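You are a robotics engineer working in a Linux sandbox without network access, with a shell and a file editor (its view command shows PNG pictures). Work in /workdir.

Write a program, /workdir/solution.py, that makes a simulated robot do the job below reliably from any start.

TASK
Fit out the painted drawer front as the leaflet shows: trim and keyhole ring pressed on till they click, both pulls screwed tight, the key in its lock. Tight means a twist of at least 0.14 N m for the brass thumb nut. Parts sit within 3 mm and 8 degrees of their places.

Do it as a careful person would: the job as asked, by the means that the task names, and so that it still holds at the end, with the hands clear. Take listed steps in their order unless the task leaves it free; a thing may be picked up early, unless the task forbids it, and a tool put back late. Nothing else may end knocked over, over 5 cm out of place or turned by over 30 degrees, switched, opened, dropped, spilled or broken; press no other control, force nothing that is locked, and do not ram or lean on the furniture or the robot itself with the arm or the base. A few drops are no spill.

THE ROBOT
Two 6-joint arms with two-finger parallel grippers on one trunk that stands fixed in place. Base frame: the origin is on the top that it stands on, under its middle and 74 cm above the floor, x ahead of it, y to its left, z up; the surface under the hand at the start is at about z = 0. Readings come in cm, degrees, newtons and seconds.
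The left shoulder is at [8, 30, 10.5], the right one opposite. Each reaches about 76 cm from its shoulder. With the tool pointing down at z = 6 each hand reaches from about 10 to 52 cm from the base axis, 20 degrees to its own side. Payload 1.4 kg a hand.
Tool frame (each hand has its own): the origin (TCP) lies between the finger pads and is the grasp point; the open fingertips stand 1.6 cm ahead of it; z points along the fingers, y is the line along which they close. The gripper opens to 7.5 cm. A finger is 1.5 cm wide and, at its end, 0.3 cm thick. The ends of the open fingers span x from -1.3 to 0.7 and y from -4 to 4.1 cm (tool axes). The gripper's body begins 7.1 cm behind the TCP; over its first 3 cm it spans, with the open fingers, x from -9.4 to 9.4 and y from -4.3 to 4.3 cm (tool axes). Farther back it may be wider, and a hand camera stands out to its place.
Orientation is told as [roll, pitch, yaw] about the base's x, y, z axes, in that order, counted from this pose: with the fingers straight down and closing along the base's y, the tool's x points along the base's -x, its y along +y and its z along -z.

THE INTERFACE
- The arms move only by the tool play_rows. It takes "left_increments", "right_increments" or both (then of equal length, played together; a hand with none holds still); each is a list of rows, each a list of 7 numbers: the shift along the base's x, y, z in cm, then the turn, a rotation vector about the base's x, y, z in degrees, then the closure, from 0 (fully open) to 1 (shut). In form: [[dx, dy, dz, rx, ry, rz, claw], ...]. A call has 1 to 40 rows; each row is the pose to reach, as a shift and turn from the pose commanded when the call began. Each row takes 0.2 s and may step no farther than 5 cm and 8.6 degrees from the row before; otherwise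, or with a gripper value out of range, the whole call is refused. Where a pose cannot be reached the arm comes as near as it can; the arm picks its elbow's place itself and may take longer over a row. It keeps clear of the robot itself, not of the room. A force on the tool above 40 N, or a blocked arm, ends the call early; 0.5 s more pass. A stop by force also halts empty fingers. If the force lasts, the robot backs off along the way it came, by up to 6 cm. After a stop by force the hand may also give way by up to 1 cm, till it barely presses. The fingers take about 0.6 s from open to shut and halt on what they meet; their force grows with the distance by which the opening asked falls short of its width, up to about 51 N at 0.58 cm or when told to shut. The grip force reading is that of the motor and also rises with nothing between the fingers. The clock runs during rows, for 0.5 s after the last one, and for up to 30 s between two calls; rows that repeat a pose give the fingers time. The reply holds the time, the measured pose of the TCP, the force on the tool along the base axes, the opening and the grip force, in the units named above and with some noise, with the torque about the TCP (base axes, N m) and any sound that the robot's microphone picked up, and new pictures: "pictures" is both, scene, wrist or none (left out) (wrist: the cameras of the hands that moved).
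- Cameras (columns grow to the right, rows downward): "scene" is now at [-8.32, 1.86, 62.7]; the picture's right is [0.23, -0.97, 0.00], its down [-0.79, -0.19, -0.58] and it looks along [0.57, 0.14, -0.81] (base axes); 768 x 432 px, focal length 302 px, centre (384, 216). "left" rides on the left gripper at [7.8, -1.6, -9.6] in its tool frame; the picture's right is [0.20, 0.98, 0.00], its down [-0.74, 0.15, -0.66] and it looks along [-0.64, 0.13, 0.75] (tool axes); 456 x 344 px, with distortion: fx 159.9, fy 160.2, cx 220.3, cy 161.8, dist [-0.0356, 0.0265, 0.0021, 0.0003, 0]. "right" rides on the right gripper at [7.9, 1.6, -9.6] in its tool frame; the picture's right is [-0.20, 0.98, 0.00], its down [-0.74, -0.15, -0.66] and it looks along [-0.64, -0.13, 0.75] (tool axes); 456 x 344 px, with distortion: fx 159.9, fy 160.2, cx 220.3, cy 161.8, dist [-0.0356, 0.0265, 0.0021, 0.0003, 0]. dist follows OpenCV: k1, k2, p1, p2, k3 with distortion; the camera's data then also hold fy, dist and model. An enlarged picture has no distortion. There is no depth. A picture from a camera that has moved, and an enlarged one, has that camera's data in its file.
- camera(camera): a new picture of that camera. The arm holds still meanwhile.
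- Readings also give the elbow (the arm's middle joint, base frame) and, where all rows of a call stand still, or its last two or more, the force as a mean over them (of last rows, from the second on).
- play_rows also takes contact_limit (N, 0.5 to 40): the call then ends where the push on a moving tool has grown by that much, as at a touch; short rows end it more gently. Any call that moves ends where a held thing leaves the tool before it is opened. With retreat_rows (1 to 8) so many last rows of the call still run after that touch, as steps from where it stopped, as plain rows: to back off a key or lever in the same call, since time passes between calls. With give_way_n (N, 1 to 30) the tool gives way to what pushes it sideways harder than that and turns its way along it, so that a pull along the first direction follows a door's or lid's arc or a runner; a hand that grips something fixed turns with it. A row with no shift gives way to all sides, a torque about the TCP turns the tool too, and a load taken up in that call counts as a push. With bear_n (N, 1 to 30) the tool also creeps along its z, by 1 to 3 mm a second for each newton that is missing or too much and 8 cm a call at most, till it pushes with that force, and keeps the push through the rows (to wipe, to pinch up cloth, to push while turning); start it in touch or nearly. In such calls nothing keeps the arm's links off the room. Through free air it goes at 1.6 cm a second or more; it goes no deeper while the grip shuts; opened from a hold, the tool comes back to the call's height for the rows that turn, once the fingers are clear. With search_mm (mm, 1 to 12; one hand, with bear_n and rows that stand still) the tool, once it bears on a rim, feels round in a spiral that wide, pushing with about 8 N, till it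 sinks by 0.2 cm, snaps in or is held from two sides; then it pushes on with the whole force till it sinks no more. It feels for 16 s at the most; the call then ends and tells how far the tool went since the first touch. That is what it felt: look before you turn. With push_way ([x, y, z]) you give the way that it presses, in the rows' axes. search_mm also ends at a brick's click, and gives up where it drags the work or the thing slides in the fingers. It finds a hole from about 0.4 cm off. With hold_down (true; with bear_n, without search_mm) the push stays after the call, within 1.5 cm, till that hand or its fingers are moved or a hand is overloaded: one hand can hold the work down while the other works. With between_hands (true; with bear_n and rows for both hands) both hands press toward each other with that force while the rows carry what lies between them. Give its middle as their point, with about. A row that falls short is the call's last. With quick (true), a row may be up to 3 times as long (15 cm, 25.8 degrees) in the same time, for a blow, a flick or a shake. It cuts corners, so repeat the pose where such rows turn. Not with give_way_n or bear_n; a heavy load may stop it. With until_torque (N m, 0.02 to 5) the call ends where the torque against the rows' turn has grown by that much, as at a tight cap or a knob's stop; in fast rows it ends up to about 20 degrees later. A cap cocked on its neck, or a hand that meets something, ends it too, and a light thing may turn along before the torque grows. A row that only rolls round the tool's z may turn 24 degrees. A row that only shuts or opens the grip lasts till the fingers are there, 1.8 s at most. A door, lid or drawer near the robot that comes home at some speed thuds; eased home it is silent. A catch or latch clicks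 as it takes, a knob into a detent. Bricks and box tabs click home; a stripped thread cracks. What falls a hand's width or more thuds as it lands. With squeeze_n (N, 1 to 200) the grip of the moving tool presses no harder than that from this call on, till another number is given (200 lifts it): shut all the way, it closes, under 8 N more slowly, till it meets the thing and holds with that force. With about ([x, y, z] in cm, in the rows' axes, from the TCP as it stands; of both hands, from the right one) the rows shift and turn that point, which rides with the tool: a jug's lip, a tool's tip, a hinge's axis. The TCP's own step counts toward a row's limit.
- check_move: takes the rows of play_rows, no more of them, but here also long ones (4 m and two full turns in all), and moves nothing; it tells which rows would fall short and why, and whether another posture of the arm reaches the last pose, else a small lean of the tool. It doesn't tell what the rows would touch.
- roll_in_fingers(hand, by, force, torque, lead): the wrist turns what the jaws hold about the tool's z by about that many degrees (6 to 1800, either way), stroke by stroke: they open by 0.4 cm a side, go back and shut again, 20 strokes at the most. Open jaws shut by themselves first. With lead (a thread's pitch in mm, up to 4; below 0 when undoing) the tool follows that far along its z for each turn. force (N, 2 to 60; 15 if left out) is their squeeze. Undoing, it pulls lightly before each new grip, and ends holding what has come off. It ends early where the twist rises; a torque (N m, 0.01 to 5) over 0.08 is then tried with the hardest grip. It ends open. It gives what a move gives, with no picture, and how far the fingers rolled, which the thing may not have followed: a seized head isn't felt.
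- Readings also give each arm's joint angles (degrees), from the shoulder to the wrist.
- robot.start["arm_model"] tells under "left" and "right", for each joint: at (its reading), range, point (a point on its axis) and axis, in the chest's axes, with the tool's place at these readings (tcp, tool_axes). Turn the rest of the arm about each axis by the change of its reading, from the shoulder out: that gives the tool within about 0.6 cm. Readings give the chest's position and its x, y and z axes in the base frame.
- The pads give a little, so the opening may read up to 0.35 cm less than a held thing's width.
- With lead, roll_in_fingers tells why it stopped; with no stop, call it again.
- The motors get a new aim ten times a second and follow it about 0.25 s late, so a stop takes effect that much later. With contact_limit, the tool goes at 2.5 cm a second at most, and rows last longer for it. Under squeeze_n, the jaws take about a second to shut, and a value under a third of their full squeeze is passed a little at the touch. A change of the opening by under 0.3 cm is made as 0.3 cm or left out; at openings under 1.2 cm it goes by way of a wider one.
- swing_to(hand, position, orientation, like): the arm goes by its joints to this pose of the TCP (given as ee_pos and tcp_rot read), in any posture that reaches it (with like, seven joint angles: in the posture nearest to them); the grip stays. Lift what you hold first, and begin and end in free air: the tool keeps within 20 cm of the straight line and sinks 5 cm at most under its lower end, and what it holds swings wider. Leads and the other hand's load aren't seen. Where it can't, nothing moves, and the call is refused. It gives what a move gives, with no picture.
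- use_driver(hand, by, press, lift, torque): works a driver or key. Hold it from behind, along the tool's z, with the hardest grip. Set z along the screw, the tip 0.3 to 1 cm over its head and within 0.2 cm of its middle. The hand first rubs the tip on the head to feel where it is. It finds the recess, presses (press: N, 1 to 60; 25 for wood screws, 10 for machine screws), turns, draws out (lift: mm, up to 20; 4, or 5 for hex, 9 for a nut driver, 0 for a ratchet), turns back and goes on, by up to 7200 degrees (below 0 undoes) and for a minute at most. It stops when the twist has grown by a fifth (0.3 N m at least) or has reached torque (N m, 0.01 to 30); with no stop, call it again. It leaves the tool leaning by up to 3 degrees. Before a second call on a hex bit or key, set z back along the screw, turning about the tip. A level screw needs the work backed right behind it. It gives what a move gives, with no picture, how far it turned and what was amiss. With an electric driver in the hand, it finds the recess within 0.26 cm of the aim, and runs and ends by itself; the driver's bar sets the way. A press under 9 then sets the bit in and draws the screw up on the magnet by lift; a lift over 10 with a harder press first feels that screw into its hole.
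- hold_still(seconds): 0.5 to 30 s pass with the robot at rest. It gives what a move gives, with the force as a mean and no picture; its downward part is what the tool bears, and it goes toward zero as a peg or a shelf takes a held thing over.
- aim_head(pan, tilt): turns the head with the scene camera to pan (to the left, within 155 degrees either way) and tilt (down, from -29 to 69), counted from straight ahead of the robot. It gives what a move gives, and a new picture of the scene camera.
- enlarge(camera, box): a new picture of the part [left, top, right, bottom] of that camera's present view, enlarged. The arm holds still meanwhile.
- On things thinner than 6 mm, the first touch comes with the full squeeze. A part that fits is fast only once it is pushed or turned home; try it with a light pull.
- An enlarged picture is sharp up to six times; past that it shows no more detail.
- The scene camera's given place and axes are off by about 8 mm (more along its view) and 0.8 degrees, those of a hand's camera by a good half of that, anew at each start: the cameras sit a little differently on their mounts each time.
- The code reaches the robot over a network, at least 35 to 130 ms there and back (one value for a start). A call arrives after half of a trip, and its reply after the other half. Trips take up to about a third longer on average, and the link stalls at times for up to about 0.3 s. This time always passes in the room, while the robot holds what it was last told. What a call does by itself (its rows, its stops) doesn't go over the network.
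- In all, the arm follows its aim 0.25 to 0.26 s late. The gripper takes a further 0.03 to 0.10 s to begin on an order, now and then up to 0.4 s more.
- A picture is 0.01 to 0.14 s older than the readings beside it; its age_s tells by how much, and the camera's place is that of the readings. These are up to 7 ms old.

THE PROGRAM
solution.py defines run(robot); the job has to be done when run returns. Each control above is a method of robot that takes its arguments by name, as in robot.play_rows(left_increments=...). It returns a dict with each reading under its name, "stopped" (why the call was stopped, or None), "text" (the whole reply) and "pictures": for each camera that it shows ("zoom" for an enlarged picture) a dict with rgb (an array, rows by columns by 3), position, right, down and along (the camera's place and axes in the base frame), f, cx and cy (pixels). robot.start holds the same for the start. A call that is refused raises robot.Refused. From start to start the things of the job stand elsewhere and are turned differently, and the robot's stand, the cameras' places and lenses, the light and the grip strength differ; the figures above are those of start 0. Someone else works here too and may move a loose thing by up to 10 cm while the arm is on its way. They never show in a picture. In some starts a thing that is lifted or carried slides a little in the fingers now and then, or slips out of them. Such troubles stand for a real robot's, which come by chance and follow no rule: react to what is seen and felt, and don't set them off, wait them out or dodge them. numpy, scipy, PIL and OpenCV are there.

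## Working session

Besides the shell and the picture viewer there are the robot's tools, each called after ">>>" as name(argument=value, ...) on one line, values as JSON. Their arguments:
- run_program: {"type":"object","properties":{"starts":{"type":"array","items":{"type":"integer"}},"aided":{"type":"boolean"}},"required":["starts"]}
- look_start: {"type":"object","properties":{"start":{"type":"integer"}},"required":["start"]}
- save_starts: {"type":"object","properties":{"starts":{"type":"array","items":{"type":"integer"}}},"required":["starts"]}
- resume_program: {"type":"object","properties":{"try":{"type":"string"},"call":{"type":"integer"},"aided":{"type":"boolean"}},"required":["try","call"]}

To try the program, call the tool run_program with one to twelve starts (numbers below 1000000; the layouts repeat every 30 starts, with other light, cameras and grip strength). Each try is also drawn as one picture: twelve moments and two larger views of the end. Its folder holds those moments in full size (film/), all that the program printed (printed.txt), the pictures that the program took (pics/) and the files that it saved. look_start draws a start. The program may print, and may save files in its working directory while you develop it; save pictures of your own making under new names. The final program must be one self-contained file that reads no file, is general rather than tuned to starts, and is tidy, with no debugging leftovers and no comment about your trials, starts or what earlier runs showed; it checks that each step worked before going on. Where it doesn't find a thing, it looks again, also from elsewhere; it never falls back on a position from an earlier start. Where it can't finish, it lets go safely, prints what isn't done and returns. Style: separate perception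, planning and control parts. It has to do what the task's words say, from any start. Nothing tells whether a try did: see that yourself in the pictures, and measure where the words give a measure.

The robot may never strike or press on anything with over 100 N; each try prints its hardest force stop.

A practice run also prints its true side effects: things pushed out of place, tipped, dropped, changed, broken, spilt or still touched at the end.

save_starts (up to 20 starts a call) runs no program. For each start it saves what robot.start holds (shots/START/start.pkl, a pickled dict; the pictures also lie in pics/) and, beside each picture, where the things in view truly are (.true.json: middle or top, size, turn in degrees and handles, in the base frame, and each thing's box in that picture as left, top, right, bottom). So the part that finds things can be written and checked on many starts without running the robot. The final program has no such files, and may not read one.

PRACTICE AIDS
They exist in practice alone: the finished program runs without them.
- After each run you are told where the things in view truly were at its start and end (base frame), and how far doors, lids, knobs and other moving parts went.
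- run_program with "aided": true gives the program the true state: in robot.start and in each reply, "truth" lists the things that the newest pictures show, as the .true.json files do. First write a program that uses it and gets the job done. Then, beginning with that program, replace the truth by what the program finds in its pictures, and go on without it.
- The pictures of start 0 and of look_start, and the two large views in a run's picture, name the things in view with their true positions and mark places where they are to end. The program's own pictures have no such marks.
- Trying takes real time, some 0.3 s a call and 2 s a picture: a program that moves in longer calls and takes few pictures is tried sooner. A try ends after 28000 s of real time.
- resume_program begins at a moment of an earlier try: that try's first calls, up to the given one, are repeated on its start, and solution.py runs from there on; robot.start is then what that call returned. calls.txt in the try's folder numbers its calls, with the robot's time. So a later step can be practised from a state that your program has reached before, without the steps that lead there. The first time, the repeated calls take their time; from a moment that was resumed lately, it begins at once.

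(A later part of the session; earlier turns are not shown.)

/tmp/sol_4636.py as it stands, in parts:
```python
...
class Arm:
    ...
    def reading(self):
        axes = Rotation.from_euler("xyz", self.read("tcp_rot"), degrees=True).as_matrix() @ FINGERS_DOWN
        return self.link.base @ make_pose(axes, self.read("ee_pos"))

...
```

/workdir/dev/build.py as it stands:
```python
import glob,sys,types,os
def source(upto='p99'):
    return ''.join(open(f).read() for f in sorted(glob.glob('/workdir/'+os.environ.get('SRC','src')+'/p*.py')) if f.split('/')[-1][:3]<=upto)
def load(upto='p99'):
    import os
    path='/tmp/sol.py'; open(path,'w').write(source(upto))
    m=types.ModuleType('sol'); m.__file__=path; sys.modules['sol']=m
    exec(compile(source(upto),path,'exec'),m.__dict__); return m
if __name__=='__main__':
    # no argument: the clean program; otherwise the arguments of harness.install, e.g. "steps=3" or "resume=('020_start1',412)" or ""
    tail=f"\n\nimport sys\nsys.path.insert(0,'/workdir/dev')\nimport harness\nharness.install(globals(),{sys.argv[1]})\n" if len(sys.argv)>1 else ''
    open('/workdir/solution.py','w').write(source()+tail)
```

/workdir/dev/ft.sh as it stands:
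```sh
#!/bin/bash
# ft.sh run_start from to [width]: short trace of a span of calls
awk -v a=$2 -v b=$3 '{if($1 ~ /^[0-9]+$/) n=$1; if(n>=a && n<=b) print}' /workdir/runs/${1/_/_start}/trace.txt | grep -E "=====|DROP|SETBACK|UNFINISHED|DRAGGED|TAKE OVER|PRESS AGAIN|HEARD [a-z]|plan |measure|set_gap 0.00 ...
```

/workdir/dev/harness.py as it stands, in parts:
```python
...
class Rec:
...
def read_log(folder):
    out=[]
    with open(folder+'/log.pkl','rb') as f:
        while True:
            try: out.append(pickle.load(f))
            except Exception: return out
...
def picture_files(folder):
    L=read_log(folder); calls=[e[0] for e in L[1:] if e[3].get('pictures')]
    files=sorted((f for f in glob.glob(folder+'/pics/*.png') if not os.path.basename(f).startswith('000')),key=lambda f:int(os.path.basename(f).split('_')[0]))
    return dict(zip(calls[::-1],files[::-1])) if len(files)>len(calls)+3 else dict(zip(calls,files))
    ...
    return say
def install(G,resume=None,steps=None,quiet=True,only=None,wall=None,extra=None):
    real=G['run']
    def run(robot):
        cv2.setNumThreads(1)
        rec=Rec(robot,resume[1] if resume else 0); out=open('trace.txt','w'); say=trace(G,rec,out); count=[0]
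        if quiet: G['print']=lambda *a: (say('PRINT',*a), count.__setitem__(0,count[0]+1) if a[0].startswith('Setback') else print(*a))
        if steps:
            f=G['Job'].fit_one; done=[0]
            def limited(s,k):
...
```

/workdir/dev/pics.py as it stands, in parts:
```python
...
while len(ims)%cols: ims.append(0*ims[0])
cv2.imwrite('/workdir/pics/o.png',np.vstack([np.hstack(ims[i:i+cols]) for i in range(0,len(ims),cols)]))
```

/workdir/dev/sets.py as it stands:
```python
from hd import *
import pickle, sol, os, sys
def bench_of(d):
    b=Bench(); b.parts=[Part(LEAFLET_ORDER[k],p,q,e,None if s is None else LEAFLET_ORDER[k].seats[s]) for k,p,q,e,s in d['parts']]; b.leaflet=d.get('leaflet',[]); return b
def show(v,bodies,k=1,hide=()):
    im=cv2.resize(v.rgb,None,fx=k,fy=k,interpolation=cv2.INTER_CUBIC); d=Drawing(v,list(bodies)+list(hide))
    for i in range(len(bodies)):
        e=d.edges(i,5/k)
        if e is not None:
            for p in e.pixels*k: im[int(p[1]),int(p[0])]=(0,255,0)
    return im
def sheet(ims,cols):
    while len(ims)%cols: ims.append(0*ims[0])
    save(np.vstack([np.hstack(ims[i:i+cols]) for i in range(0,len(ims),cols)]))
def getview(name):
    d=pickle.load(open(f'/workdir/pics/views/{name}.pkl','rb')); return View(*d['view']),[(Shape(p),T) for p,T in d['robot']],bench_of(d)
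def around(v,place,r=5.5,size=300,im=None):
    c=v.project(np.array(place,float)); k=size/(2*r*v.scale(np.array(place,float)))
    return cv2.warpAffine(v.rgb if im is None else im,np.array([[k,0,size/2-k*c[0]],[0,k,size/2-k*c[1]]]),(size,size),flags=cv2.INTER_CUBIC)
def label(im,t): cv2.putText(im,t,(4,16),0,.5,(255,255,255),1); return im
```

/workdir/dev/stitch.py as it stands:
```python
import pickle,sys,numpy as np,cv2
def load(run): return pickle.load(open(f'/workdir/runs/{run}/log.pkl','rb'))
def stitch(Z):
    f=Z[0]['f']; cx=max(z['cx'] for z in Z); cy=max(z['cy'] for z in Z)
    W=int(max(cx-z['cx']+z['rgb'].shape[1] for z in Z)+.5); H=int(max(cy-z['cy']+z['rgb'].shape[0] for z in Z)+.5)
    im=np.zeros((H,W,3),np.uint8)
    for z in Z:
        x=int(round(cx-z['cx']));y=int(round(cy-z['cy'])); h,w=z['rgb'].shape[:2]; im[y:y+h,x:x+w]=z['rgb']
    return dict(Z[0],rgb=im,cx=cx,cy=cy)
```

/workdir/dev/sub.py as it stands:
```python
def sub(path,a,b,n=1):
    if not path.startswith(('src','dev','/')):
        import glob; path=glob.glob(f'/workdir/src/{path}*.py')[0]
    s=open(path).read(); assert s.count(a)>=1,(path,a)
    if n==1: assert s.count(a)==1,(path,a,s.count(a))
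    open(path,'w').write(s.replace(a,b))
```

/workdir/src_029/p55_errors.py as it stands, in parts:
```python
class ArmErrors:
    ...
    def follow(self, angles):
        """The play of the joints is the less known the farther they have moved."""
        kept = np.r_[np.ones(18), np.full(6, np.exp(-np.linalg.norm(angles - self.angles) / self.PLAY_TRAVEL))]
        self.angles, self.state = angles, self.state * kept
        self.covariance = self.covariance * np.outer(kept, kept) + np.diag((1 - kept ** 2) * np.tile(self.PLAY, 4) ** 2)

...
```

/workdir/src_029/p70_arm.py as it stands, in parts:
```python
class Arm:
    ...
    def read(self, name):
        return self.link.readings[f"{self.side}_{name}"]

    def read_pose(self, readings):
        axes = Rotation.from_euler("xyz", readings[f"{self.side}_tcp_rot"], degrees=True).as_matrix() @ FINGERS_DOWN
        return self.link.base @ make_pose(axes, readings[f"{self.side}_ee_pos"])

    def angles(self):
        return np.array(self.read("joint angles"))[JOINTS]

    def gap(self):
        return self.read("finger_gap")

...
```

```bash
cd /workdir && dev/ft.sh 029_68 117 150 200 "watch|set_gap|travel"; dev/ft.sh 029_67 0 400 170 | grep -E "DROP|SETBACK|plan|=====" | head -40; grep -n "def " dev/sets.py dev/hd.py dev/tools.py | cut -c1-170
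```

```text
117 plan long [3.6 -3.1 2.0] y2 t176 q.93 right cost 199.1 take [3.5 -3.2 2.3] y92 l4 -> STOP [-7.5 4. .98] y-0 t124 [-7.8 3.9 1.1] y90 l56
120 measure m.87 -> long [3.5 -3.1 2.0] y2 t176 q.99
122 set_gap .00 [3.4 -3.3 2.2] y92 l4 gap1.5 g51.1
125 watch m.89 dH [-.04 .03 -.09 -2.3 .74 -.18] m.75/.80/.00
126 travel right [-7.8 4.0 4.7] y92 l57 miss [-.05 .06 .47]
128 watch m.86 dH [.27 -.03 -.18 1.7 -.87 3.6] m.90/.00/.00 err [.46 .14 3. 2.4 -1.1 3.5]
133 set_gap 2.3 [-7.8 3.9 2.] y88 l56 gap2.4 g.1
135 plan long [-8.2 4. .78] y180 t90 q1.0 right cost 107.4 take [-7.5 3.9 1.8] y90 l0 -> STOP [-7.3 4. .19] y180 t34 [-7.8 3.9 1.3] y90 l56
136 travel right [-7.5 -15.0 7.6] y60 l0 miss [-.21 .01 -.18]
138 measure m.79 -> long [-8.0 8.0 .69] y160 t86 q.12
138 SETBACK the long isn't where it was seen
139 set_gap 7.5 [-7.6 -15.0 7.5] y60 l1 gap7.4 g.1
141 travel right [-9.4 -15.9 12.1] y31 l10 miss [-.04 .08 .2]
 short [11.0 -29.0 -2.1] y-90 t0 q.97 
 nut [15.5 -39.1 -2.1] y150 t1 q.94 
 bail [1.1 -33.5 -1.6] y-0 t0 q.93 
 right leaf [8.3 -38.6 -2.1] y-0 t0 q.89 
 long [-6.5 3.1 1.4] y-5 t179 q.55 
147 plan long [-6.5 3.1 1.4] y-5 t179 q.55 right cost 198.8 take [-6.5 3.1 1.8] y84 l1 -> STOP [-7.5 -4. .98] y-0 t124 [-7.8 -4.0 1.1] y90 l56
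148 travel right [-8.2 -15.8 7.6] y0 l1 miss [-.02 -.15 .28]
150 measure m.78 -> long [-6.3 4.1 1.3] y-6 t179 q.52
150 SETBACK the long isn't where it was seen
21 ===== long cpu 14 rss 230
21 plan long [19.4 .01 -1.9] y180 t0 q.71 left cost 3.0 take [19.4 .2 -.21] y-90 l8 -> seat [7.1 0. 0.] y180 t0 [7.1 .19 1.7] y-90 l8
24 plan long [19.4 -.01 -1.9] y-180 t1 q.97 left cost 2.5 take [19.4 .04 -.24] y-90 l1 -> seat [7.1 0. 0.] y180 t0 [7.1 .05 1.7] y-90 l0
27 plan long [19.4 -.01 -1.8] y180 t5 q.84 left cost 2.0 take [19.3 .03 -.19] y-90 l5 -> seat [7.1 0. 0.] y180 t0 [7.1 .05 1.7] y-90 l0
38 DROP s long [11.3 -.68 2.8]
41 SETBACK the held thing left the tool
49 plan long [14.6 -.04 -1.9] y180 t1 q.97 left cost 2.1 take [14.5 2.1 -.19] y-90 l8 -> seat [7.1 0. 0.] y180 t0 [7.1 2.1 1.7] y-90 l8
52 plan long [14.6 .13 -1.7] y-180 t2 q.81 left cost 2.3 take [14.5 2.2 .05] y-90 l7 -> seat [7.1 0. 0.] y180 t0 [7.1 2.1 1.7] y-90 l8
55 plan long [14.5 .04 -1.8] y-180 t1 q.81 left cost .8 take [14.5 2.2 -.1] y-90 l7 -> seat [7.1 0. 0.] y180 t0 [7.1 2.1 1.7] y-90 l8
88 ===== long cpu 21 rss 230
88 plan long [11.4 -.78 -1.9] y-179 t0 q.92 left cost 2.5 take [11.4 -.73 -.26] y-89 l0 -> seat [-7.1 0. 0.] y180 t0 [-7.1 .05 1.7] y-90 l0
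91 plan long [11.4 -.74 -2.] y-179 t0 q.98 left cost 3.1 take [11.4 -.69 -.3] y-89 l0 -> seat [-7.1 0. 0.] y180 t0 [-7.1 .05 1.7] y-90 l0
94 plan long [11.4 -.73 -1.9] y-179 t1 q.91 left cost 1.7 take [11.4 -.68 -.21] y-89 l1 -> seat [-7.1 0. 0.] y180 t0 [-7.1 .05 1.7] y-90 l0
120 ===== short cpu 24 rss 230
120 plan short [11.0 29.0 -1.9] y-90 t1 q.98 left cost 2.4 take [10.9 29.0 -.28] y-0 l1 -> seat [0. 22.1 0.] y-90 t0 [-.05 22.1 1.7] y-0 l0
123 plan short [10.8 29.0 -1.9] y-90 t2 q.81 left cost .9 take [10.7 28.9 -.26] y0 l2 -> seat [0. 22.1 0.] y-90 t0 [-.05 22.1 1.7] y-0 l0
134 DROP s short [9.4 29.3 2.6]
137 SETBACK the held thing left the tool
146 plan short [9.4 29.2 -1.9] y-89 t1 q.96 left cost 4.2 take [8.9 29.2 -.13] y1 l23 -> seat [0. 22.1 0.] y-90 t0 [-.45 22.1 1.8] y-0 l22
150 plan short [9.4 29.2 -1.9] y-89 t1 q.93 left cost 3.2 take [9.0 29.2 -.13] y2 l23 -> seat [0. 22.1 0.] y-90 t0 [-.45 22.1 1.8] y-0 l22
178 ===== short cpu 27 rss 230
182 plan short [10.7 -29.1 -1.9] y-90 t1 q.95 right cost 2.5 take [10.6 -29.1 -.27] y-0 l1 -> seat [0. -22.1 0.] y-90 t0 [-.05 -22.1 1.7] y-0 l0
185 plan short [10.8 -28.9 -1.9] y-90 t1 q.92 right cost .5 take [10.7 -29. -.27] y0 l1 -> seat [0. -22.1 0.] y-90 t0 [-.05 -22.1 1.7] y-0 l0
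dev/sets.py:3:def bench_of(d):
dev/sets.py:5:def show(v,bodies,k=1,hide=()):
dev/sets.py:12:def sheet(ims,cols):
dev/sets.py:15:def getview(name):
dev/sets.py:17:def around(v,place,r=5.5,size=300,im=None):
dev/sets.py:20:def label(im,t): cv2.putText(im,t,(4,16),0,.5,(255,255,255),1); return im
dev/hd.py:5:def truth_of(s):
dev/hd.py:12:def mosaic16(s):
dev/tools.py:8:def rundir(run,start='*'): return glob.glob(f'/workdir/runs/{int(run):03d}_start{start}')[0]
dev/tools.py:9:def load(run,start='*'): return pickle.load(open(rundir(run,start)+'/log.pkl','rb'))
dev/tools.py:10:def cam_pose(p): return make_pose(Rotation.from_matrix(np.array([p['right'],p['down'],p['along']]).T).as_matrix(),p['position'])
dev/tools.py:11:def mkview(p,pose=None):
dev/tools.py:17:def overlay(view,bodies,which=None,scale=2,edges=None):
dev/tools.py:28:def ortho(v,x0,x1,y0,y1,z,res,grid=1.0):
dev/tools.py:39:def save(im,name='o'): cv2.imwrite(f'/workdir/pics/{name}.png',im[...,::-1])
dev/tools.py:40:def loadW(run,start='*'):
dev/tools.py:45:def dots(v,bodies,which,col=(0,255,0),sp=4.):
```

```bash
cd /workdir/dev && cat > pp.py <<'E'
"""pp.py run_start call call ...: montage of the pictures taken at (or just before) these calls"""
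import sys,cv2,numpy as np,harness
folder='/workdir/runs/'+sys.argv[1].replace('_','_start'); F=harness.picture_files(folder); ims=[]
for n in map(int,sys.argv[2:]):
    k=max(c for c in F if c<=n); im=cv2.imread(F[k]); s=min(640/im.shape[1],480/im.shape[0]); im=cv2.resize(im,None,fx=s,fy=s,interpolation=cv2.INTER_AREA)
    t=np.zeros((480,640,3),np.uint8); t[:im.shape[0],:im.shape[1]]=im; cv2.putText(t,str(k),(4,20),0,.7,(255,255,255),2); ims.append(t)
cols=2 if len(ims)<5 else 3
while len(ims)%cols: ims.append(0*ims[0])
cv2.imwrite('/workdir/pics/o.png',np.vstack([np.hstack(ims[i:i+cols]) for i in range(0,len(ims),cols)]))
E
python3 pp.py 029_68 120 127 128 137 138 173
```

```text
(no output)
```

View /workdir/pics/o.png

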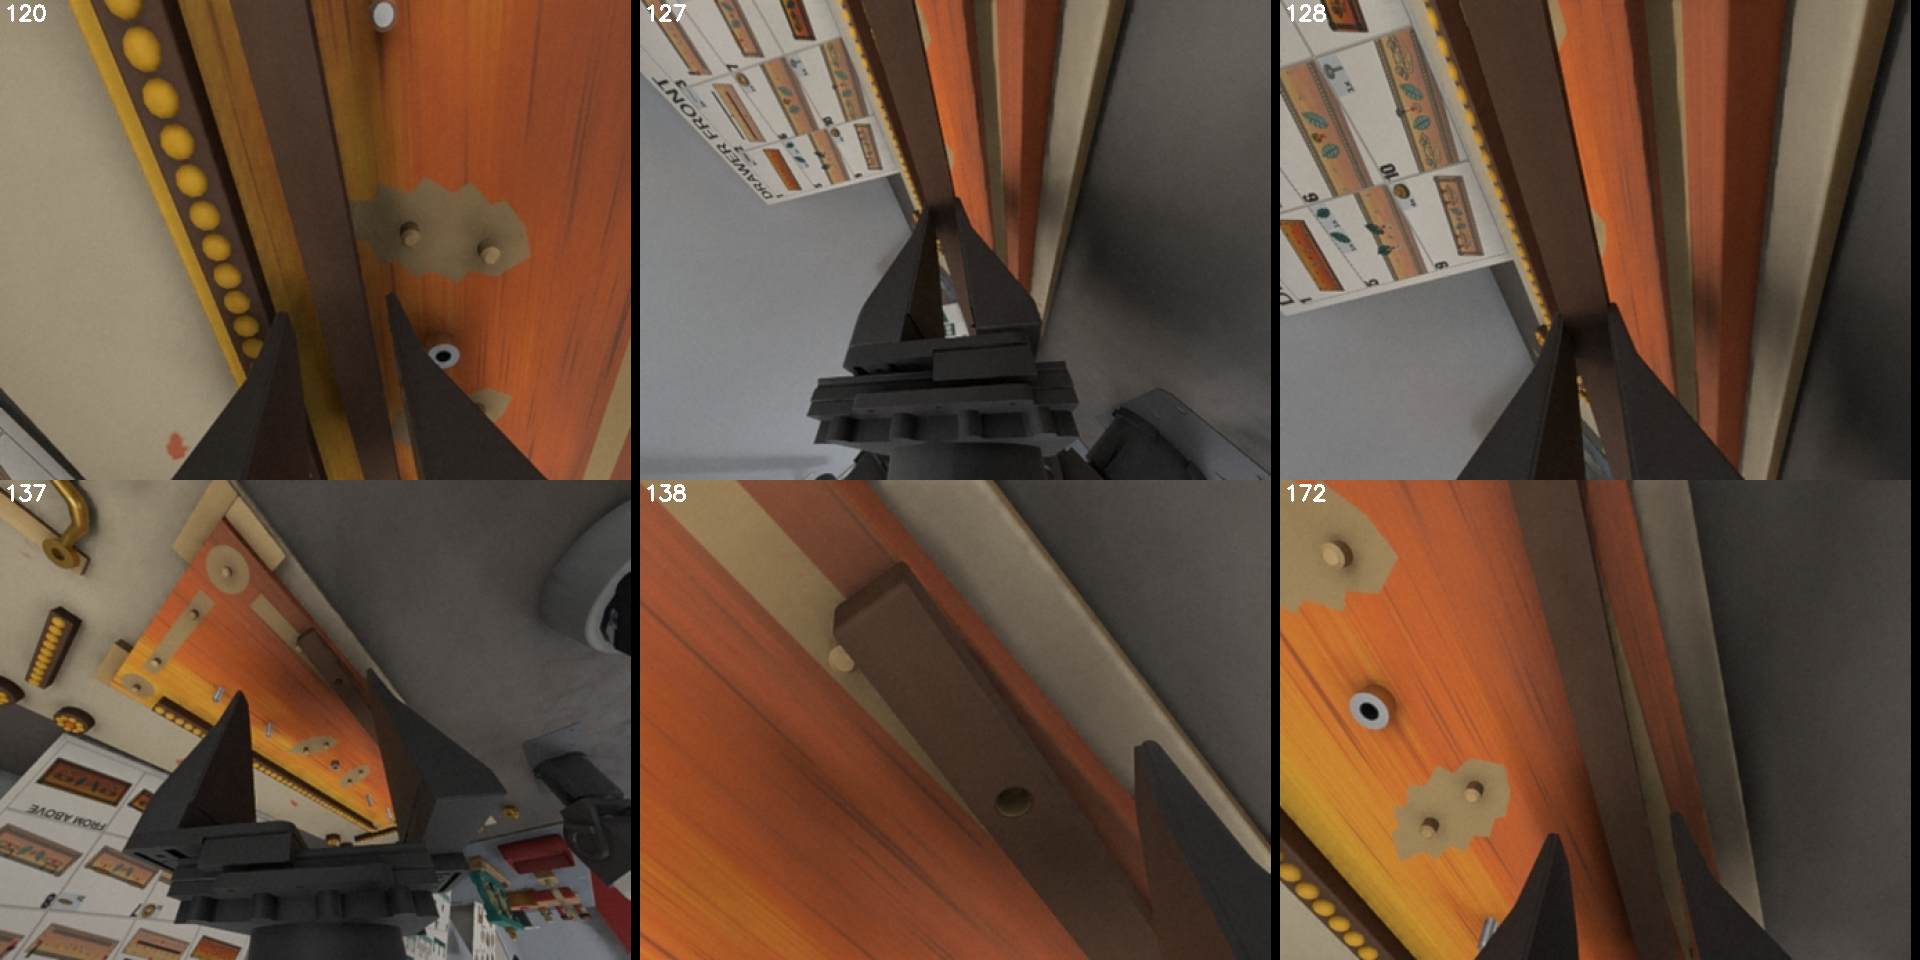

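```bash
cd /workdir/dev && python3 - <<'E'
from sub import sub
sub('p60','itertools.product((-1.2, 1.2), np.linspace(-1, 1, 41)','itertools.product((-1.2, 0, 1.2), np.linspace(-1, 1, 41)')
E
python3 roll_test.py | cut -c1-200 | awk 'NR%2==0'; for s in 69 76 77; do dev=; ./ft.sh 029_$s 0 999 150 | grep -E "DROP|SETBACK|STOP|DRAG" | head -14; echo; done
```

```text
29.2,2 short (5.6,27) yaw70 t90: l113(8>56)@[-1, 11, 0]y0r34>-0 z-0.35 0.8s l7(0>0)
29.2,2 short (5.6,27) yaw70 t-90: l118(8>56)@[16, 5, -2]y60r-34>0 z-2.35 0.8s l8(8>8)
29.2,2 short (5.6,27) yaw70 t180: l206(0>56)@[-5, -16, 1]y180r124>90 z-0.35 0.8s blocked(156) drag0 r108(0>56)@[-1, 11, 0]y0r34>-0 z-0.35 0.7s l7(0>0)
29.2,2 long  (-12.5,-1) yaw0 t90: blocked(156) drag0 r107(0>56)@[-4, 1, 0]y0r34>-0 z-0.35 0.7s l8(0>0)
29.2,2 long  (-12.5,-1) yaw0 t-90: r220(8>56)@[-4, 1, 1]y180r-146>180 z-0.35 0.7s r202(0>56)@[-5, 1, 1]y180r124>90 z-0.35 0.7s r108(0>56)@[-4, 1, 0]y0r34>-0 z-0.35 0.7s l8(0>0)
29.2,2 long  (-12.5,-1) yaw0 t180: blocked(246) drag0 r197(0>56)@[-5, 1, 1]y180r124>90 z-0.35 0.7s r108(0>56)@[-4, 1, 0]y0r34>-0 z-0.35 0.7s l8(0>0)
29.2,2 long  (14.6,0) yaw0 t90: l112(8>56)@[-4, -1, 0]y0r34>-0 z-0.35 0.5s l8(0>0)
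29.2,22 short (5.6,27) yaw70 t90: l116(0>56)@[-4, -16, 0]y0r34>-0 z-0.35 0.7s l12(0>0)
29.2,22 short (5.6,27) yaw70 t-90: l112(8>56)@[-2, 17, 0]y150r-34>0 z-0.35 0.7s l6(0>0)
29.2,22 short (5.6,27) yaw70 t180: l204(15>57)@[-5, -14, 1]y-0r-124>-90 z-0.35 0.7s blocked(156) drag0 r108(0>56)@[-2, -15, 0]y180r-34>0 z-0.35 0.7s l8(0>0)
29.2,22 long  (-12.5,-1) yaw0 t90: blocked(157) drag0 l108(8>56)@[-4, -1, 0]y0r34>-0 z-0.35 0.7s l7(0>0)
29.2,22 long  (-12.5,-1) yaw0 t-90: l137(15>57)@[-4, -1, 0]y180r-34>0 z-0.35 0.7s l7(0>0)
29.2,22 long  (-12.5,-1) yaw0 t180: blocked(248) drag0 l198(15>57)@[-5, -1, 1]y180r124>90 z-0.35 0.7s l108(8>56)@[-4, -1, 0]y0r34>-0 z-0.35 0.7s l7(0>0)
29.2,22 long  (14.6,0) yaw0 t90: l112(8>56)@[-4, -1, 0]y0r34>-0 z-0.35 0.5s l7(0>0)
24.2,12 short (5.6,27) yaw70 t90: l116(8>56)@[-4, -16, 0]y0r34>-0 z-0.35 0.8s r12(0>0)
24.2,12 short (5.6,27) yaw70 t-90: l115(0>56)@[16, -18, -2]y60r-34>0 z-2.35 0.8s r7(0>0)
24.2,12 short (5.6,27) yaw70 t180: l206(8>56)@[-5, -16, 1]y180r124>90 z-0.35 0.8s blocked(156) drag0 l109(0>56)@[-1, 11, 0]y0r34>-0 z-0.35 0.8s l7(0>0)
24.2,12 long  (-12.5,-1) yaw0 t90: blocked(156) drag0 r107(0>56)@[-4, 1, 0]y0r34>-0 z-0.35 0.7s l7(0>0)
24.2,12 long  (-12.5,-1) yaw0 t-90: r220(8>56)@[-4, -1, 1]y180r-146>180 z-0.35 0.7s l202(0>56)@[-5, 1, 1]y180r124>90 z-0.35 0.7s l108(0>56)@[-4, 1, 0]y0r34>-0 z-0.35 0.7s l7(0>0)
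24.2,12 long  (-12.5,-1) yaw0 t180: blocked(246) drag1 r197(0>56)@[-5, 1, 1]y180r124>90 z-0.35 0.7s l108(0>56)@[-4, 1, 0]y0r34>-0 z-0.35 0.7s l7(0>0)
24.2,12 long  (14.6,0) yaw0 t90: l112(0>56)@[-4, 0, 0]y0r34>-0 z-0.35 0.5s l7(0>0)
45 DROP s short [10.4 -27.5 2.8]
48 SETBACK the held thing left the tool
69 DROP s short [10.6 -26.4 2.8]
72 SETBACK the held thing left the tool
159 DROP t rosette [12.9 29.7 4.9]
161 SETBACK the held thing left the tool
283 SETBACK slip

128 DROP a long [-7.3 -.21 1.4]
130 SETBACK the held thing left the tool
231 DROP a short [.06 -21.9 1.4]
233 SETBACK the held thing left the tool
271 DROP t short [5.0 24.6 2.9]
273 SETBACK the held thing left the tool

112 DROP t long [13.0 .02 1.7]
114 SETBACK the held thing left the tool
142 DROP s long [13.8 .4 3.0]
145 SETBACK the held thing left the tool
196 SETBACK the long can't be lined up with its place
328 DROP t left leaf [5.1 9.6 4.5]
330 SETBACK the held thing left the tool
383 DROP t right leaf [10.2 -29.3 5.4]
385 SETBACK the held thing left the tool
```

```bash
cd /workdir && sed -n 100,107p runs/029_start68/calls.txt | cut -c1-120; python3 dev/build.py "only={68:'LL'},wall=900"
```

```text
100 103.1 s play_rows
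101 104.2 s aim_head
102 104.2 s enlarge
103 104.3 s enlarge
104 104.4 s enlarge
105 104.5 s enlarge
106 112.2 s play_rows
107 112.4 s enlarge
```

>>> resume_program(try="029_start68", call=105, aided=true)

```text
start 68: the program ran to its end; ended at 105 s after 0 calls; force stops 0; side effects: none; picture: runs/030_start68/film.png
truly, at the start (base frame, cm): brass back plate middle [22.0, 36.5, 2.9], turned -90.0 degrees; brass bail pull middle [28.1, 35.5, 2.2], turned -90.0 degrees; brass back plate middle [22.0, -32.5, 2.9], turned -90.0 degrees; brass bail pull middle [28.1, -31.5, 2.2], turned -90.0 degrees; drawer key middle [49.5, -36.5, 4.3], turned -90.0 degrees; long moulding middle [43.8, 2.0, 2.1], turned -90.0 degrees; short moulding middle [40.0, 31.0, 2.1], turned -90.0 degrees; left carved leaf middle [37.3, 40.5, 2.0], turned -90.0 degrees; corner rosette middle [48.5, 27.0, 2.1], turned -90.0 degrees; corner rosette middle [49.3, 33.5, 2.1], turned -90.0 degrees; brass thumb nut middle [50.2, 45.3, 1.2], turned 27.0 degrees; long moulding middle [48.6, 2.0, 2.1], turned -90.0 degrees; short moulding middle [40.0, -27.0, 2.1], turned -90.0 degrees; right carved leaf middle [37.3, -36.5, 2.0], turned -90.0 degrees; corner rosette middle [48.5, -23.0, 2.1], turned -90.0 degrees; corner rosette middle [49.3, -29.5, 2.1], turned -90.0 degrees
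truly, at the end (base frame, cm): brass back plate middle [22.0, 36.5, 2.9], turned -90.0 degrees; brass bail pull middle [28.1, 35.5, 2.2], turned -90.0 degrees; brass back plate middle [22.0, -32.5, 2.9], turned -90.0 degrees; brass bail pull middle [28.1, -31.5, 2.2], turned -90.0 degrees; drawer key middle [49.5, -36.5, 4.3], turned -90.0 degrees; long moulding middle [36.3, 2.0, 4.1], turned -90.0 degrees; short moulding middle [40.0, 31.0, 2.1], turned -90.0 degrees; left carved leaf middle [37.3, 40.5, 2.0], turned -90.0 degrees; corner rosette middle [48.5, 27.0, 2.1], turned -90.0 degrees; corner rosette middle [49.3, 33.5, 2.1], turned -90.0 degrees; brass thumb nut middle [50.2, 45.3, 1.2], turned 27.0 degrees; long moulding middle [32.9, -0.9, 4.1], turned -88.0 degrees; short moulding middle [40.0, -27.0, 2.1], turned -90.0 degrees; right carved leaf middle [37.3, -36.5, 2.0], turned -90.0 degrees; corner rosette middle [48.5, -23.0, 2.1], turned -90.0 degrees; corner rosette middle [49.3, -29.5, 2.1], turned -90.0 degrees
dev/harness.py", line 164, in run
    else: real(rec)
          ~~~~^^^^^
  File "solution.py", line 2759, in run
    job = Job(robot)
  File "solution.py", line 2575, in __init__
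    link.base = inverse(self.head.find_kit())
                        ~~~~~~~~~~~~~~~~~~^^
  File "/workdir/dev/harness.py", line 78, in g
    r=f(*a,**k)
  File "solution.py", line 1874, in find_kit
    picture = self.link.start["pictures"]["scene"]
              ~~~~~~~~~~~~~~~~~~~~~~~~~~~^^^^^^^^^
KeyError: 'scene'

setbacks 0 t 104 calls 0 cpu 0 rss 106
```

>>> resume_program(try="029_start68", call=101, aided=true)

```text
start 68: the program ran to its end; ended at 104 s after 0 calls; force stops 0; side effects: none; picture: runs/031_start68/film.png
truly, at the start (base frame, cm): brass back plate middle [22.0, 36.5, 2.9], turned -90.0 degrees; brass bail pull middle [28.1, 35.5, 2.2], turned -90.0 degrees; brass back plate middle [22.0, -32.5, 2.9], turned -90.0 degrees; brass bail pull middle [28.1, -31.5, 2.2], turned -90.0 degrees; drawer key middle [49.5, -36.5, 4.3], turned -90.0 degrees; long moulding middle [43.8, 2.0, 2.1], turned -90.0 degrees; short moulding middle [40.0, 31.0, 2.1], turned -90.0 degrees; left carved leaf middle [37.3, 40.5, 2.0], turned -90.0 degrees; corner rosette middle [48.5, 27.0, 2.1], turned -90.0 degrees; corner rosette middle [49.3, 33.5, 2.1], turned -90.0 degrees; brass thumb nut middle [50.2, 45.3, 1.2], turned 27.0 degrees; long moulding middle [48.6, 2.0, 2.1], turned -90.0 degrees; short moulding middle [40.0, -27.0, 2.1], turned -90.0 degrees; right carved leaf middle [37.3, -36.5, 2.0], turned -90.0 degrees; corner rosette middle [48.5, -23.0, 2.1], turned -90.0 degrees; corner rosette middle [49.3, -29.5, 2.1], turned -90.0 degrees
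truly, at the end (base frame, cm): brass back plate middle [22.0, 36.5, 2.9], turned -90.0 degrees; brass bail pull middle [28.1, 35.5, 2.2], turned -90.0 degrees; brass back plate middle [22.0, -32.5, 2.9], turned -90.0 degrees; brass bail pull middle [28.1, -31.5, 2.2], turned -90.0 degrees; drawer key middle [49.5, -36.5, 4.3], turned -90.0 degrees; long moulding middle [36.3, 2.0, 4.1], turned -90.0 degrees; short moulding middle [40.0, 31.0, 2.1], turned -90.0 degrees; left carved leaf middle [37.3, 40.5, 2.0], turned -90.0 degrees; corner rosette middle [48.5, 27.0, 2.1], turned -90.0 degrees; corner rosette middle [49.3, 33.5, 2.1], turned -90.0 degrees; brass thumb nut middle [50.2, 45.3, 1.2], turned 27.0 degrees; long moulding middle [32.9, -0.9, 4.1], turned -88.0 degrees; short moulding middle [40.0, -27.0, 2.1], turned -90.0 degrees; right carved leaf middle [37.3, -36.5, 2.0], turned -90.0 degrees; corner rosette middle [48.5, -23.0, 2.1], turned -90.0 degrees; corner rosette middle [49.3, -29.5, 2.1], turned -90.0 degrees
Traceback (most recent call last):
  File "/workdir/dev/harness.py", line 164, in run
    else: real(rec)
          ~~~~^^^^^
  File "solution.py", line 2759, in run
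    job = Job(robot)
  File "solution.py", line 2576, in __init__
    left, right = Arm(link, "left"), Arm(link, "right")
                  ~~~^^^^^^^^^^^^^^
  File "solution.py", line 1908, in __init__
    picture = link.start["pictures"][side]
              ~~~~~~~~~~~~~~~~~~~~~~^^^^^^
KeyError: 'left'

setbacks 0 t 104 calls 0 cpu 1 rss 120
```

```bash
cd /workdir && cat src/p65*.py src/p70*.py
```

```text
# ======================================================================================
# Control: the robot's cameras and arms
# ======================================================================================

class Setback(Exception):
    """A step hasn't worked, but may be tried again."""


class Unfinished(Exception):
    """A step can't be done."""


@contextlib.contextmanager
def setback_noted():
    try:
        yield
    except Setback as setback:
        print(f"Setback: {setback}")


def camera_pose(picture):
    axes = np.transpose([picture["right"], picture["down"], picture["along"]])
    return make_pose(Rotation.from_matrix(axes).as_matrix(), picture["position"])


def view_of(picture, pose):
    return View(picture["rgb"], picture["f"], (picture["cx"], picture["cy"]), pose)


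class Link:
    """The robot's controls, its latest readings, and whether the last part pressed on has clicked."""

    def __init__(self, robot):
        self.robot, self.start, self.readings = robot, robot.start, robot.start
        self.base = np.eye(4)
        self.clicked = False

    def call(self, control, **arguments):
        try:
            reply = getattr(self.robot, control)(**arguments)
        except self.robot.Refused as refusal:
            raise Setback(f"the robot refused {control}: {refusal}") from refusal
        if "left_ee_pos" in reply:
            self.readings = reply
        for sound in re.findall("snap|click|pop", reply.get("heard") or ""):
            self.clicked = sound != "pop"
        return reply

    def picture(self, camera, low, high):
        return self.call("enlarge", camera=camera, box=[round(float(value)) for value in (*low, *high)])["pictures"]["zoom"]

    def mosaic(self, camera, lens, low, high, zoom):
        """A window of the view `lens`, put together from enlarged pictures."""
        tile = lens.size / zoom
        counts = np.ceil((high - low) / tile - 0.05).astype(int)
        lasts = np.maximum(high - tile, 0)
        focal, centre = zoom * lens.focal, zoom * (lens.centre - low)
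        rgb = np.zeros((*(zoom * (high - low))[::-1], 3), np.uint8)
        covered = np.zeros(rgb.shape[:2], np.uint8)
        for corner in itertools.product(*map(np.linspace, np.minimum(low, lasts), lasts, counts)):
            picture = self.picture(camera, corner, corner + tile)
            scale = focal / picture["f"]
            warp = np.c_[scale * np.eye(2), centre - 0.5 - scale * (np.array([picture["cx"], picture["cy"]]) - 0.5)]
            inside = cv2.warpAffine(np.ones(picture["rgb"].shape[:2], np.uint8), warp, covered.shape[::-1])
            pixels = cv2.warpAffine(picture["rgb"], warp, covered.shape[::-1], flags=cv2.INTER_CUBIC, borderMode=cv2.BORDER_REPLICATE)
            fresh = (inside > 0) | (cv2.dilate(inside, np.ones((25, 25))) > covered)
            rgb[fresh] = pixels[fresh]
            covered |= inside
        return View(rgb, focal, centre, lens.pose)


class Head:
    TILT = 56

    def __init__(self, link):
        self.link = link

    def aim(self, pan):
        picture = self.link.call("aim_head", pan=float(pan), tilt=self.TILT)["pictures"]["scene"]
        return view_of(picture, self.link.base @ camera_pose(picture))

    def find_kit(self):
        """The kit's pose in the base frame."""
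        picture = self.link.start["pictures"]["scene"]
        fits = []
        for view in itertools.chain([view_of(picture, camera_pose(picture))], map(self.aim, (0, 30, -30, 60, -60))):
            fits.append(find_kit(view))
            if fits[-1].match > 0.6:
                break
        best = max(fits, key=lambda fit: fit.match)
        if best.match < 0.35:
            raise Setback("the drawer front isn't in sight")
        return flat_pose(*best.pose[:2, 3], -TABLE_LEVEL, yaw_of(best.pose))

    def overview(self, scenery, robot):
        """A wide view and an enlarged one of the kit and the table round it, in the kit frame."""
        x, y, _ = inverse(self.link.base)[:3, 3]
        lens = self.aim(np.degrees(np.arctan2(y, x + 8)))
        view = self.link.mosaic("scene", lens, *lens.window(at_height(rectangle(26, 52, (6, 0)), TABLE_LEVEL), 0), 3)
        for coarse in (view.halved(), view):
            fit = fit_shape([coarse], scenery, np.eye(4), spread(0.8, 0.8), 14, in_front=robot, enough=0.6)
            lens.pose = view.pose = inverse(fit.pose) @ view.pose
        return lens, view


class Arm:
    """One arm with its gripper and camera. Poses and steps are given in the kit frame."""
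    ROW_SHIFT, ROW_TURN, ROW_JOINTS = 3.0, 7.0, 5.0
    STIFFNESS = 7.0
    DEAD_BAND = 0.7    # friction alone keeps the tool no farther from its command

    def __init__(self, link, side):
        self.link, self.side = link, side
        chest = make_pose(np.transpose(link.start["chest axes"]), link.start["chest position"])
        self.linkage = Linkage(link.start["arm_model"][side], link.base @ chest)
        self.errors = ArmErrors(self.linkage, self.angles())
        self.reading = self.read_pose(link.start)
        picture = link.start["pictures"][side]
        self.lens = view_of(picture, np.eye(4))
        self.mount = self.given_mount = inverse(self.reading) @ link.base @ camera_pose(picture)
        self.opening = min(self.gap(), OPEN_GAP)
        self.aim = self.reading[:3, 3]    # where the tool would be read if it touched nothing

    def read(self, name):
        return self.link.readings[f"{self.side}_{name}"]

    def read_pose(self, readings):
        axes = Rotation.from_euler("xyz", readings[f"{self.side}_tcp_rot"], degrees=True).as_matrix() @ FINGERS_DOWN
        return self.link.base @ make_pose(axes, readings[f"{self.side}_ee_pos"])

    def angles(self):
        return np.array(self.read("joint angles"))[JOINTS]

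    def gap(self):
        return self.read("finger_gap")

    def push(self):
        """The force with which the tool bears down."""
        return self.read("contact_force")[2]

    def twist(self):
        """The torque with which the tool is kept from turning clockwise."""
        return self.read("moment")[2]

    def strain(self):
        """How far the command lies beyond what the tool touches."""
        return self.aim - self.reading[:3, 3]

    def pose(self):
        """Where the tool is believed to be."""
        return self.errors.correction(self.angles()) @ self.reading

    def rows(self, steps, openings):
        to_base = self.link.base[:3, :3]
        return {f"{self.side}_increments": [
            np.r_[step[:3] @ to_base, step[3:] @ to_base, np.clip(1 - opening / OPEN_GAP, 0, 1)].tolist()
            for step, opening in zip(steps, openings)]}

    def is_kept_from(self, pose, opening):
        """Whether the robot wouldn't let the tool into this pose, so as to keep clear of itself."""
        first, *others = map(self.linkage.pose, np.linspace(self.angles(), self.errors.angles_for(pose), 10))
        reply = self.link.call("check_move", **self.rows([step_between(first, other) for other in others], [opening] * 9))
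        return bool(re.search(r"9 \(.*would meet", reply["text"]))

    def play(self, steps, openings=None, free=False, **options):
        """Plays steps from the commanded pose as rows, which may end free of any touch; tells why they were stopped."""
        openings = [self.opening] * len(steps) if openings is None else openings
        reply = self.link.call("play_rows", **self.rows(steps, openings), **options)
        self.reading, self.opening = self.read_pose(reply), openings[-1]
        self.errors.follow(self.angles())
        self.aim = self.reading[:3, 3] if free or reply["stopped"] else self.aim + steps[-1][:3]
        return reply["stopped"]

    def move(self, steps, openings=None, **options):
        stopped = self.play(steps, openings, **options)
        if stopped:
            raise Setback(stopped)

    def line(self, step, pace):
        """The rows that make up a straight step."""
        share = max(np.linalg.norm(step[:3]) / self.ROW_SHIFT, np.linalg.norm(step[3:]) / self.ROW_TURN) / pace
        count = int(np.clip(np.ceil(share), 1, 32))
        return [step * (row + 1) / count for row in range(count)]

    def shift(self, step, pace, free=False):
        self.move(self.line(step, pace), free=free)

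    def rise(self, height, pace=0.4, free=True):
        self.shift(height * UPWARD, pace, free)

    def step_to(self, pose):
        return step_between(self.reading, self.errors.reading_for(pose))

    def glide(self, pose, pace=0.4, tolerance=np.inf):
        """Moves through free air along a straight line, and makes up for what the arm then lacks."""
        for _ in range(3):
            self.shift(self.step_to(pose), pace, free=True)
            if np.linalg.norm(self.step_to(pose)[:3]) < tolerance:
                break

    def alight(self, pose):
        """Comes down on the pose from above, so that the joints' friction always holds the arm back alike."""
        step = self.step_to(pose)
        self.move(self.line(step + 0.9 * UPWARD, 0.3) + [step + height * UPWARD for height in (0.9, 0.6, 0.3, 0)], free=True)
        if self.held_up(pose):
            self.relieve()

    def held_up(self, pose):
        """Tells whether something keeps the tool above the pose to which it has just been sent, and notes the strain."""
        lack = self.step_to(pose)[:3]
        if lack[2] < -self.DEAD_BAND:
            self.aim = self.reading[:3, 3] + lack
        return lack[2] < -self.DEAD_BAND

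    def descend(self, pose):
        """Brings the open fingers down round a thing, feeling their way past an edge; tells whether they get there."""
        self.shift(self.step_to(pose), 0.2, free=True)
        if self.held_up(pose):
            self.wriggle(0.1)
        elif np.linalg.norm(self.step_to(pose)[:3]) > 0.15:
            self.shift(self.step_to(pose), 0.2, free=True)
        return not self.held_up(pose)

    def close_round(self, pose):
        """Brings the open fingers down round a thing and, if they get there, shuts them; tells whether they did."""
        arrived = self.descend(pose)
        if arrived:
            self.set_gap(0)
        return arrived

    def swing(self, waypoints):
        """Moves through free air by the joints, through the given sets of angles."""
        poses = [self.linkage.pose(self.angles())]
        for start, end in zip([self.angles(), *waypoints], waypoints):
            for count in itertools.count(int(np.ceil(np.abs(end - start).max() / self.ROW_JOINTS))):
                leg = [self.linkage.pose(angles) for angles in np.linspace(start, end, count + 1)]
                steps = np.reshape([step_between(a, b) for a, b in zip(leg, leg[1:])], (-1, 2, 3))
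                if np.all(np.linalg.norm(steps, axis=2) <= [self.ROW_SHIFT, self.ROW_TURN]):
                    break
            poses += leg[1:]
        for first in range(0, len(poses) - 1, 40):
            self.move([step_between(poses[first], pose) for pose in poses[first + 1:first + 41]], free=True)

    def roll(self, poses, opening, **options):
        """Goes to the first pose, sets the fingers there and turns through the others."""
        steps = [self.step_to(pose) for pose in poses]
        self.move([steps[0]] * 2 + steps, [self.opening] + [opening] * (len(steps) + 1), **options)

    def follow(self, poses):
        """Moves the command on as from the first of the poses to the others, wherever the tool has got to."""
        first, *others = map(self.errors.reading_for, poses)
        self.move([step_between(first, reading) for reading in others])

    def set_gap(self, opening):
        self.play([np.zeros(6)] * 2, [opening] * 2)

    def press(self, force):
        """Bears down harder step by step, up to the force or until something clicks."""
        for _ in range(12):
            lacking, depth = force - self.push(), -self.strain()[2]
            if self.link.clicked or lacking < 1.5 or depth > 7:
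                break
            stiffness = max(self.STIFFNESS, self.push() / max(depth, 0.5))
            self.play([-min(lacking, 7) / stiffness * share * UPWARD for share in (0.5, 1)])

    def wriggle(self, depth):
        """Goes down in small circles, so that a snug fit finds its way."""
        shares = np.linspace(0, 1, 13)[1:]
        circles = 0.35 * np.minimum(1, 3 * np.sin(np.pi * shares)) * np.exp(4j * np.pi * shares)
        self.play([np.array([point.real, point.imag, -depth * share, 0, 0, 0]) for point, share in zip(circles, shares)])

    def relieve(self):
        """Takes the command back to where the tool is."""
        if np.linalg.norm(self.strain()) > 0.2:
            self.play(self.line(np.r_[-self.strain(), 0, 0, 0], 0.4), free=True)

    def view(self, points=None):
        """A picture of all that the camera sees, or an enlarged one of some points."""
        low, high = np.zeros(2), self.lens.size
        if points is not None:
            first, last = self.lens.window(apply(inverse(self.pose() @ self.mount), points), 12)
            extent = high * max(1 / 6, *((last - first) / high))
            low = np.clip((first + last - extent) / 2, 0, high - extent)
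            high = low + extent
        picture = self.link.picture(self.side, low, high)
        self.reading = self.link.base @ camera_pose(picture) @ inverse(self.given_mount)
        return view_of(picture, self.pose() @ self.mount)

    def detailed_view(self):
        view = self.link.mosaic(self.side, self.lens, np.zeros(2, int), self.lens.size, 2)
        view.pose = self.pose() @ self.mount
        return view

    def gripper(self):
        return gripper_shape(self.gap()), self.pose()

    def sighting(self, views, scenery, in_front, doubt, tries):
        """The fit of the fixed things to the views, for a tool whose believed pose has that doubt."""
        carry = carried_to(-self.pose()[:3, 3])
        width = 2.5 * max(view.focal for view in views) * (np.sqrt(np.trace(doubt[:3, :3])) / 18 + 0.002)
        return fit_shape(views, scenery, np.eye(4), carry @ doubt @ carry.T, width, in_front=in_front, enough=0.72, tries=tries)

    def locate(self, views, scenery, in_front):
        """Corrects the believed pose, and the views' poses, by fitting the fixed things to the views."""
        believed, doubt = self.pose(), self.errors.doubt()
        fit = self.sighting(views, scenery, in_front, doubt, 1)
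        if fit.match < (0.72 if np.trace(doubt[:3, :3]) > 0.25 ** 2 else 0.55):
            wider = self.sighting(views, scenery, in_front, self.errors.doubt(loosened=True), 8)
            if wider.match > max(fit.match + 0.06, 0.5):
                self.errors.loosen()
                fit = wider
        if fit.match < 0.4:
            return False
        back = carried_to(believed[:3, 3])
        self.errors.learn(step_between(believed, inverse(fit.pose) @ believed), back @ fit.covariance @ back.T)
        for view in views:
            view.pose = inverse(fit.pose) @ view.pose
        return True

    def calibrate(self, scenery):
        """Finds where the camera sits by fitting the fingers to a picture of them."""
        fingers = Shape(finger_pieces(self.gap()))
        view = self.view(apply(self.pose(), fingers.points[fingers.points[:, 2] > -2] * 1.2))
        doubt = spread(np.array([0.5, 0.5, 0.8]), 0.4, view.pose[:3, :3], view.pose[:3, 3] - self.pose()[:3, 3])
        fit = fit_shape([view], fingers, self.pose(), doubt, 30, [(scenery, np.eye(4))], enough=1, tries=20)
        if fit.match > 0.5:
            self.mount = inverse(fit.pose) @ view.pose
        return fit.match > 0.5
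```

```bash
cd /workdir && python3 - <<'E'
p='dev/harness.py'; s=open(p).read()
s=s.replace("only=None,wall=None,extra=None):","only=None,wall=None,extra=None,fresh=None):")
s=s.replace("""            else: real(rec)
""","""            elif fresh:
                now=rec.start; rec.start=read_log('/workdir/runs/'+fresh)[0][3]; job=G['Job'](rec); job.head.link.readings=now
                for h in job.hands.values():
                    a=h.arm; a.reading=a.read_pose(now); a.errors.follow(a.angles()); a.aim=a.reading[:3,3]; a.opening=a.gap()
                job.run()
            else: real(rec)
""")
open(p,'w').write(s)
E
python3 dev/build.py "only={68:'LL'},wall=900,fresh='029_start68'"
```

```text
(no output)
```

>>> resume_program(try="029_start68", call=105, aided=true)

```text
start 68: the program ran to its end; ended at 108 s after 7 calls; force stops 0; side effects: none; picture: runs/032_start68/film.png
truly, at the start (base frame, cm): brass back plate middle [22.0, 36.5, 2.9], turned -90.0 degrees; brass bail pull middle [28.1, 35.5, 2.2], turned -90.0 degrees; brass back plate middle [22.0, -32.5, 2.9], turned -90.0 degrees; brass bail pull middle [28.1, -31.5, 2.2], turned -90.0 degrees; drawer key middle [49.5, -36.5, 4.3], turned -90.0 degrees; long moulding middle [43.8, 2.0, 2.1], turned -90.0 degrees; short moulding middle [40.0, 31.0, 2.1], turned -90.0 degrees; left carved leaf middle [37.3, 40.5, 2.0], turned -90.0 degrees; corner rosette middle [48.5, 27.0, 2.1], turned -90.0 degrees; corner rosette middle [49.3, 33.5, 2.1], turned -90.0 degrees; brass thumb nut middle [50.2, 45.3, 1.2], turned 27.0 degrees; long moulding middle [48.6, 2.0, 2.1], turned -90.0 degrees; short moulding middle [40.0, -27.0, 2.1], turned -90.0 degrees; right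 carved leaf middle [37.3, -36.5, 2.0], turned -90.0 degrees; corner rosette middle [48.5, -23.0, 2.1], turned -90.0 degrees; corner rosette middle [49.3, -29.5, 2.1], turned -90.0 degrees
truly, at the end (base frame, cm): brass back plate middle [22.0, 36.5, 2.9], turned -90.0 degrees; brass bail pull middle [28.1, 35.5, 2.2], turned -90.0 degrees; brass back plate middle [22.0, -32.5, 2.9], turned -90.0 degrees; brass bail pull middle [28.1, -31.5, 2.2], turned -90.0 degrees; drawer key middle [49.5, -36.5, 4.3], turned -90.0 degrees; long moulding middle [36.3, 2.0, 4.1], turned -90.0 degrees; short moulding middle [40.0, 31.0, 2.1], turned -90.0 degrees; left carved leaf middle [37.3, 40.5, 2.0], turned -90.0 degrees; corner rosette middle [48.5, 27.0, 2.1], turned -90.0 degrees; corner rosette middle [49.3, 33.5, 2.1], turned -90.0 degrees; brass thumb nut middle [50.2, 45.3, 1.2], turned 27.0 degrees; long moulding middle [32.9, -0.9, 4.1], turned -88.0 degrees; short moulding middle [40.0, -27.0, 2.1], turned -90.0 degrees; right carved leaf middle [37.3, -36.5, 2.0], turned -90.0 degrees; corner rosette middle [48.5, -23.0, 2.1], turned -90.0 degrees; corner rosette middle [49.3, -29.5, 2.1], turned -90.0 degrees
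^^^^^^^^^^^^^^^^^^^^^^^^^^^^^^^^^^^^
  File "/workdir/dev/harness.py", line 78, in g
    r=f(*a,**k)
  File "solution.py", line 1262, in survey
    bench.revise(finder.search(kinds, expected), expected)
                 ~~~~~~~~~~~~~^^^^^^^^^^^^^^^^^
  File "/workdir/dev/harness.py", line 152, in <lambda>
    G['Finder'].search=lambda s,kinds,*a: search(s,[G['KEY']] if now[0]=='K' and len(kinds)>1 else kinds,*a)
                                                                 ~~~^^^
KeyError: 0

setbacks 0 t 107 calls 7 cpu 1 rss 172
```

```bash
cd /workdir && sed -i 's/now=rec.start; rec.start=/cur=rec.start; rec.start=/; s/job.head.link.readings=now/job.head.link.readings=cur/; s/a.read_pose(now)/a.read_pose(cur)/' dev/harness.py
```

```text
(no output)
```

>>> resume_program(try="029_start68", call=105, aided=true)

```text
start 68: the program ran to its end; ended at 959 s after 775 calls; force stops 0; side effects: none; picture: runs/033_start68/film.png
truly, at the start (base frame, cm): brass back plate middle [22.0, 36.5, 2.9], turned -90.0 degrees; brass bail pull middle [28.1, 35.5, 2.2], turned -90.0 degrees; brass back plate middle [22.0, -32.5, 2.9], turned -90.0 degrees; brass bail pull middle [28.1, -31.5, 2.2], turned -90.0 degrees; drawer key middle [49.5, -36.5, 4.3], turned -90.0 degrees; long moulding middle [43.8, 2.0, 2.1], turned -90.0 degrees; short moulding middle [40.0, 31.0, 2.1], turned -90.0 degrees; left carved leaf middle [37.3, 40.5, 2.0], turned -90.0 degrees; corner rosette middle [48.5, 27.0, 2.1], turned -90.0 degrees; corner rosette middle [49.3, 33.5, 2.1], turned -90.0 degrees; brass thumb nut middle [50.2, 45.3, 1.2], turned 27.0 degrees; long moulding middle [48.6, 2.0, 2.1], turned -90.0 degrees; short moulding middle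 [40.0, -27.0, 2.1], turned -90.0 degrees; right carved leaf middle [37.3, -36.5, 2.0], turned -90.0 degrees; corner rosette middle [48.5, -23.0, 2.1], turned -90.0 degrees; corner rosette middle [49.3, -29.5, 2.1], turned -90.0 degrees
truly, at the end (base frame, cm): brass back plate middle [22.0, 36.5, 2.9], turned -90.0 degrees; brass bail pull middle [28.1, 35.5, 2.2], turned -90.0 degrees; brass back plate middle [22.0, -32.5, 2.9], turned -90.0 degrees; drawer key middle [49.5, -36.5, 4.3], turned -90.0 degrees; long moulding middle [36.4, 2.0, 4.1], turned -90.0 degrees; short moulding middle [40.0, 31.0, 2.1], turned -90.0 degrees; left carved leaf middle [37.4, 40.5, 2.0], turned -90.0 degrees; corner rosette middle [48.5, 27.0, 2.1], turned -90.0 degrees; corner rosette middle [49.3, 33.5, 2.1], turned -90.0 degrees; brass thumb nut middle [14.9, 41.1, 0.9], turned 25.0 degrees; brass thumb nut middle [50.2, 45.3, 1.2], turned 27.0 degrees; long moulding middle [26.5, 2.1, 4.1], turned -96.0 degrees; right carved leaf middle [37.3, -36.5, 2.0], turned -90.0 degrees; corner rosette middle [49.3, -29.5, 2.1], turned -90.0 degrees; brass thumb nut middle [43.4, -32.9, 2.6], turned -175.0 degrees; brass thumb nut middle [44.5, -37.0, 2.6], turned 90.0 degrees
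cut off
setbacks 5 t 959 calls 776 cpu 193 rss 246
```

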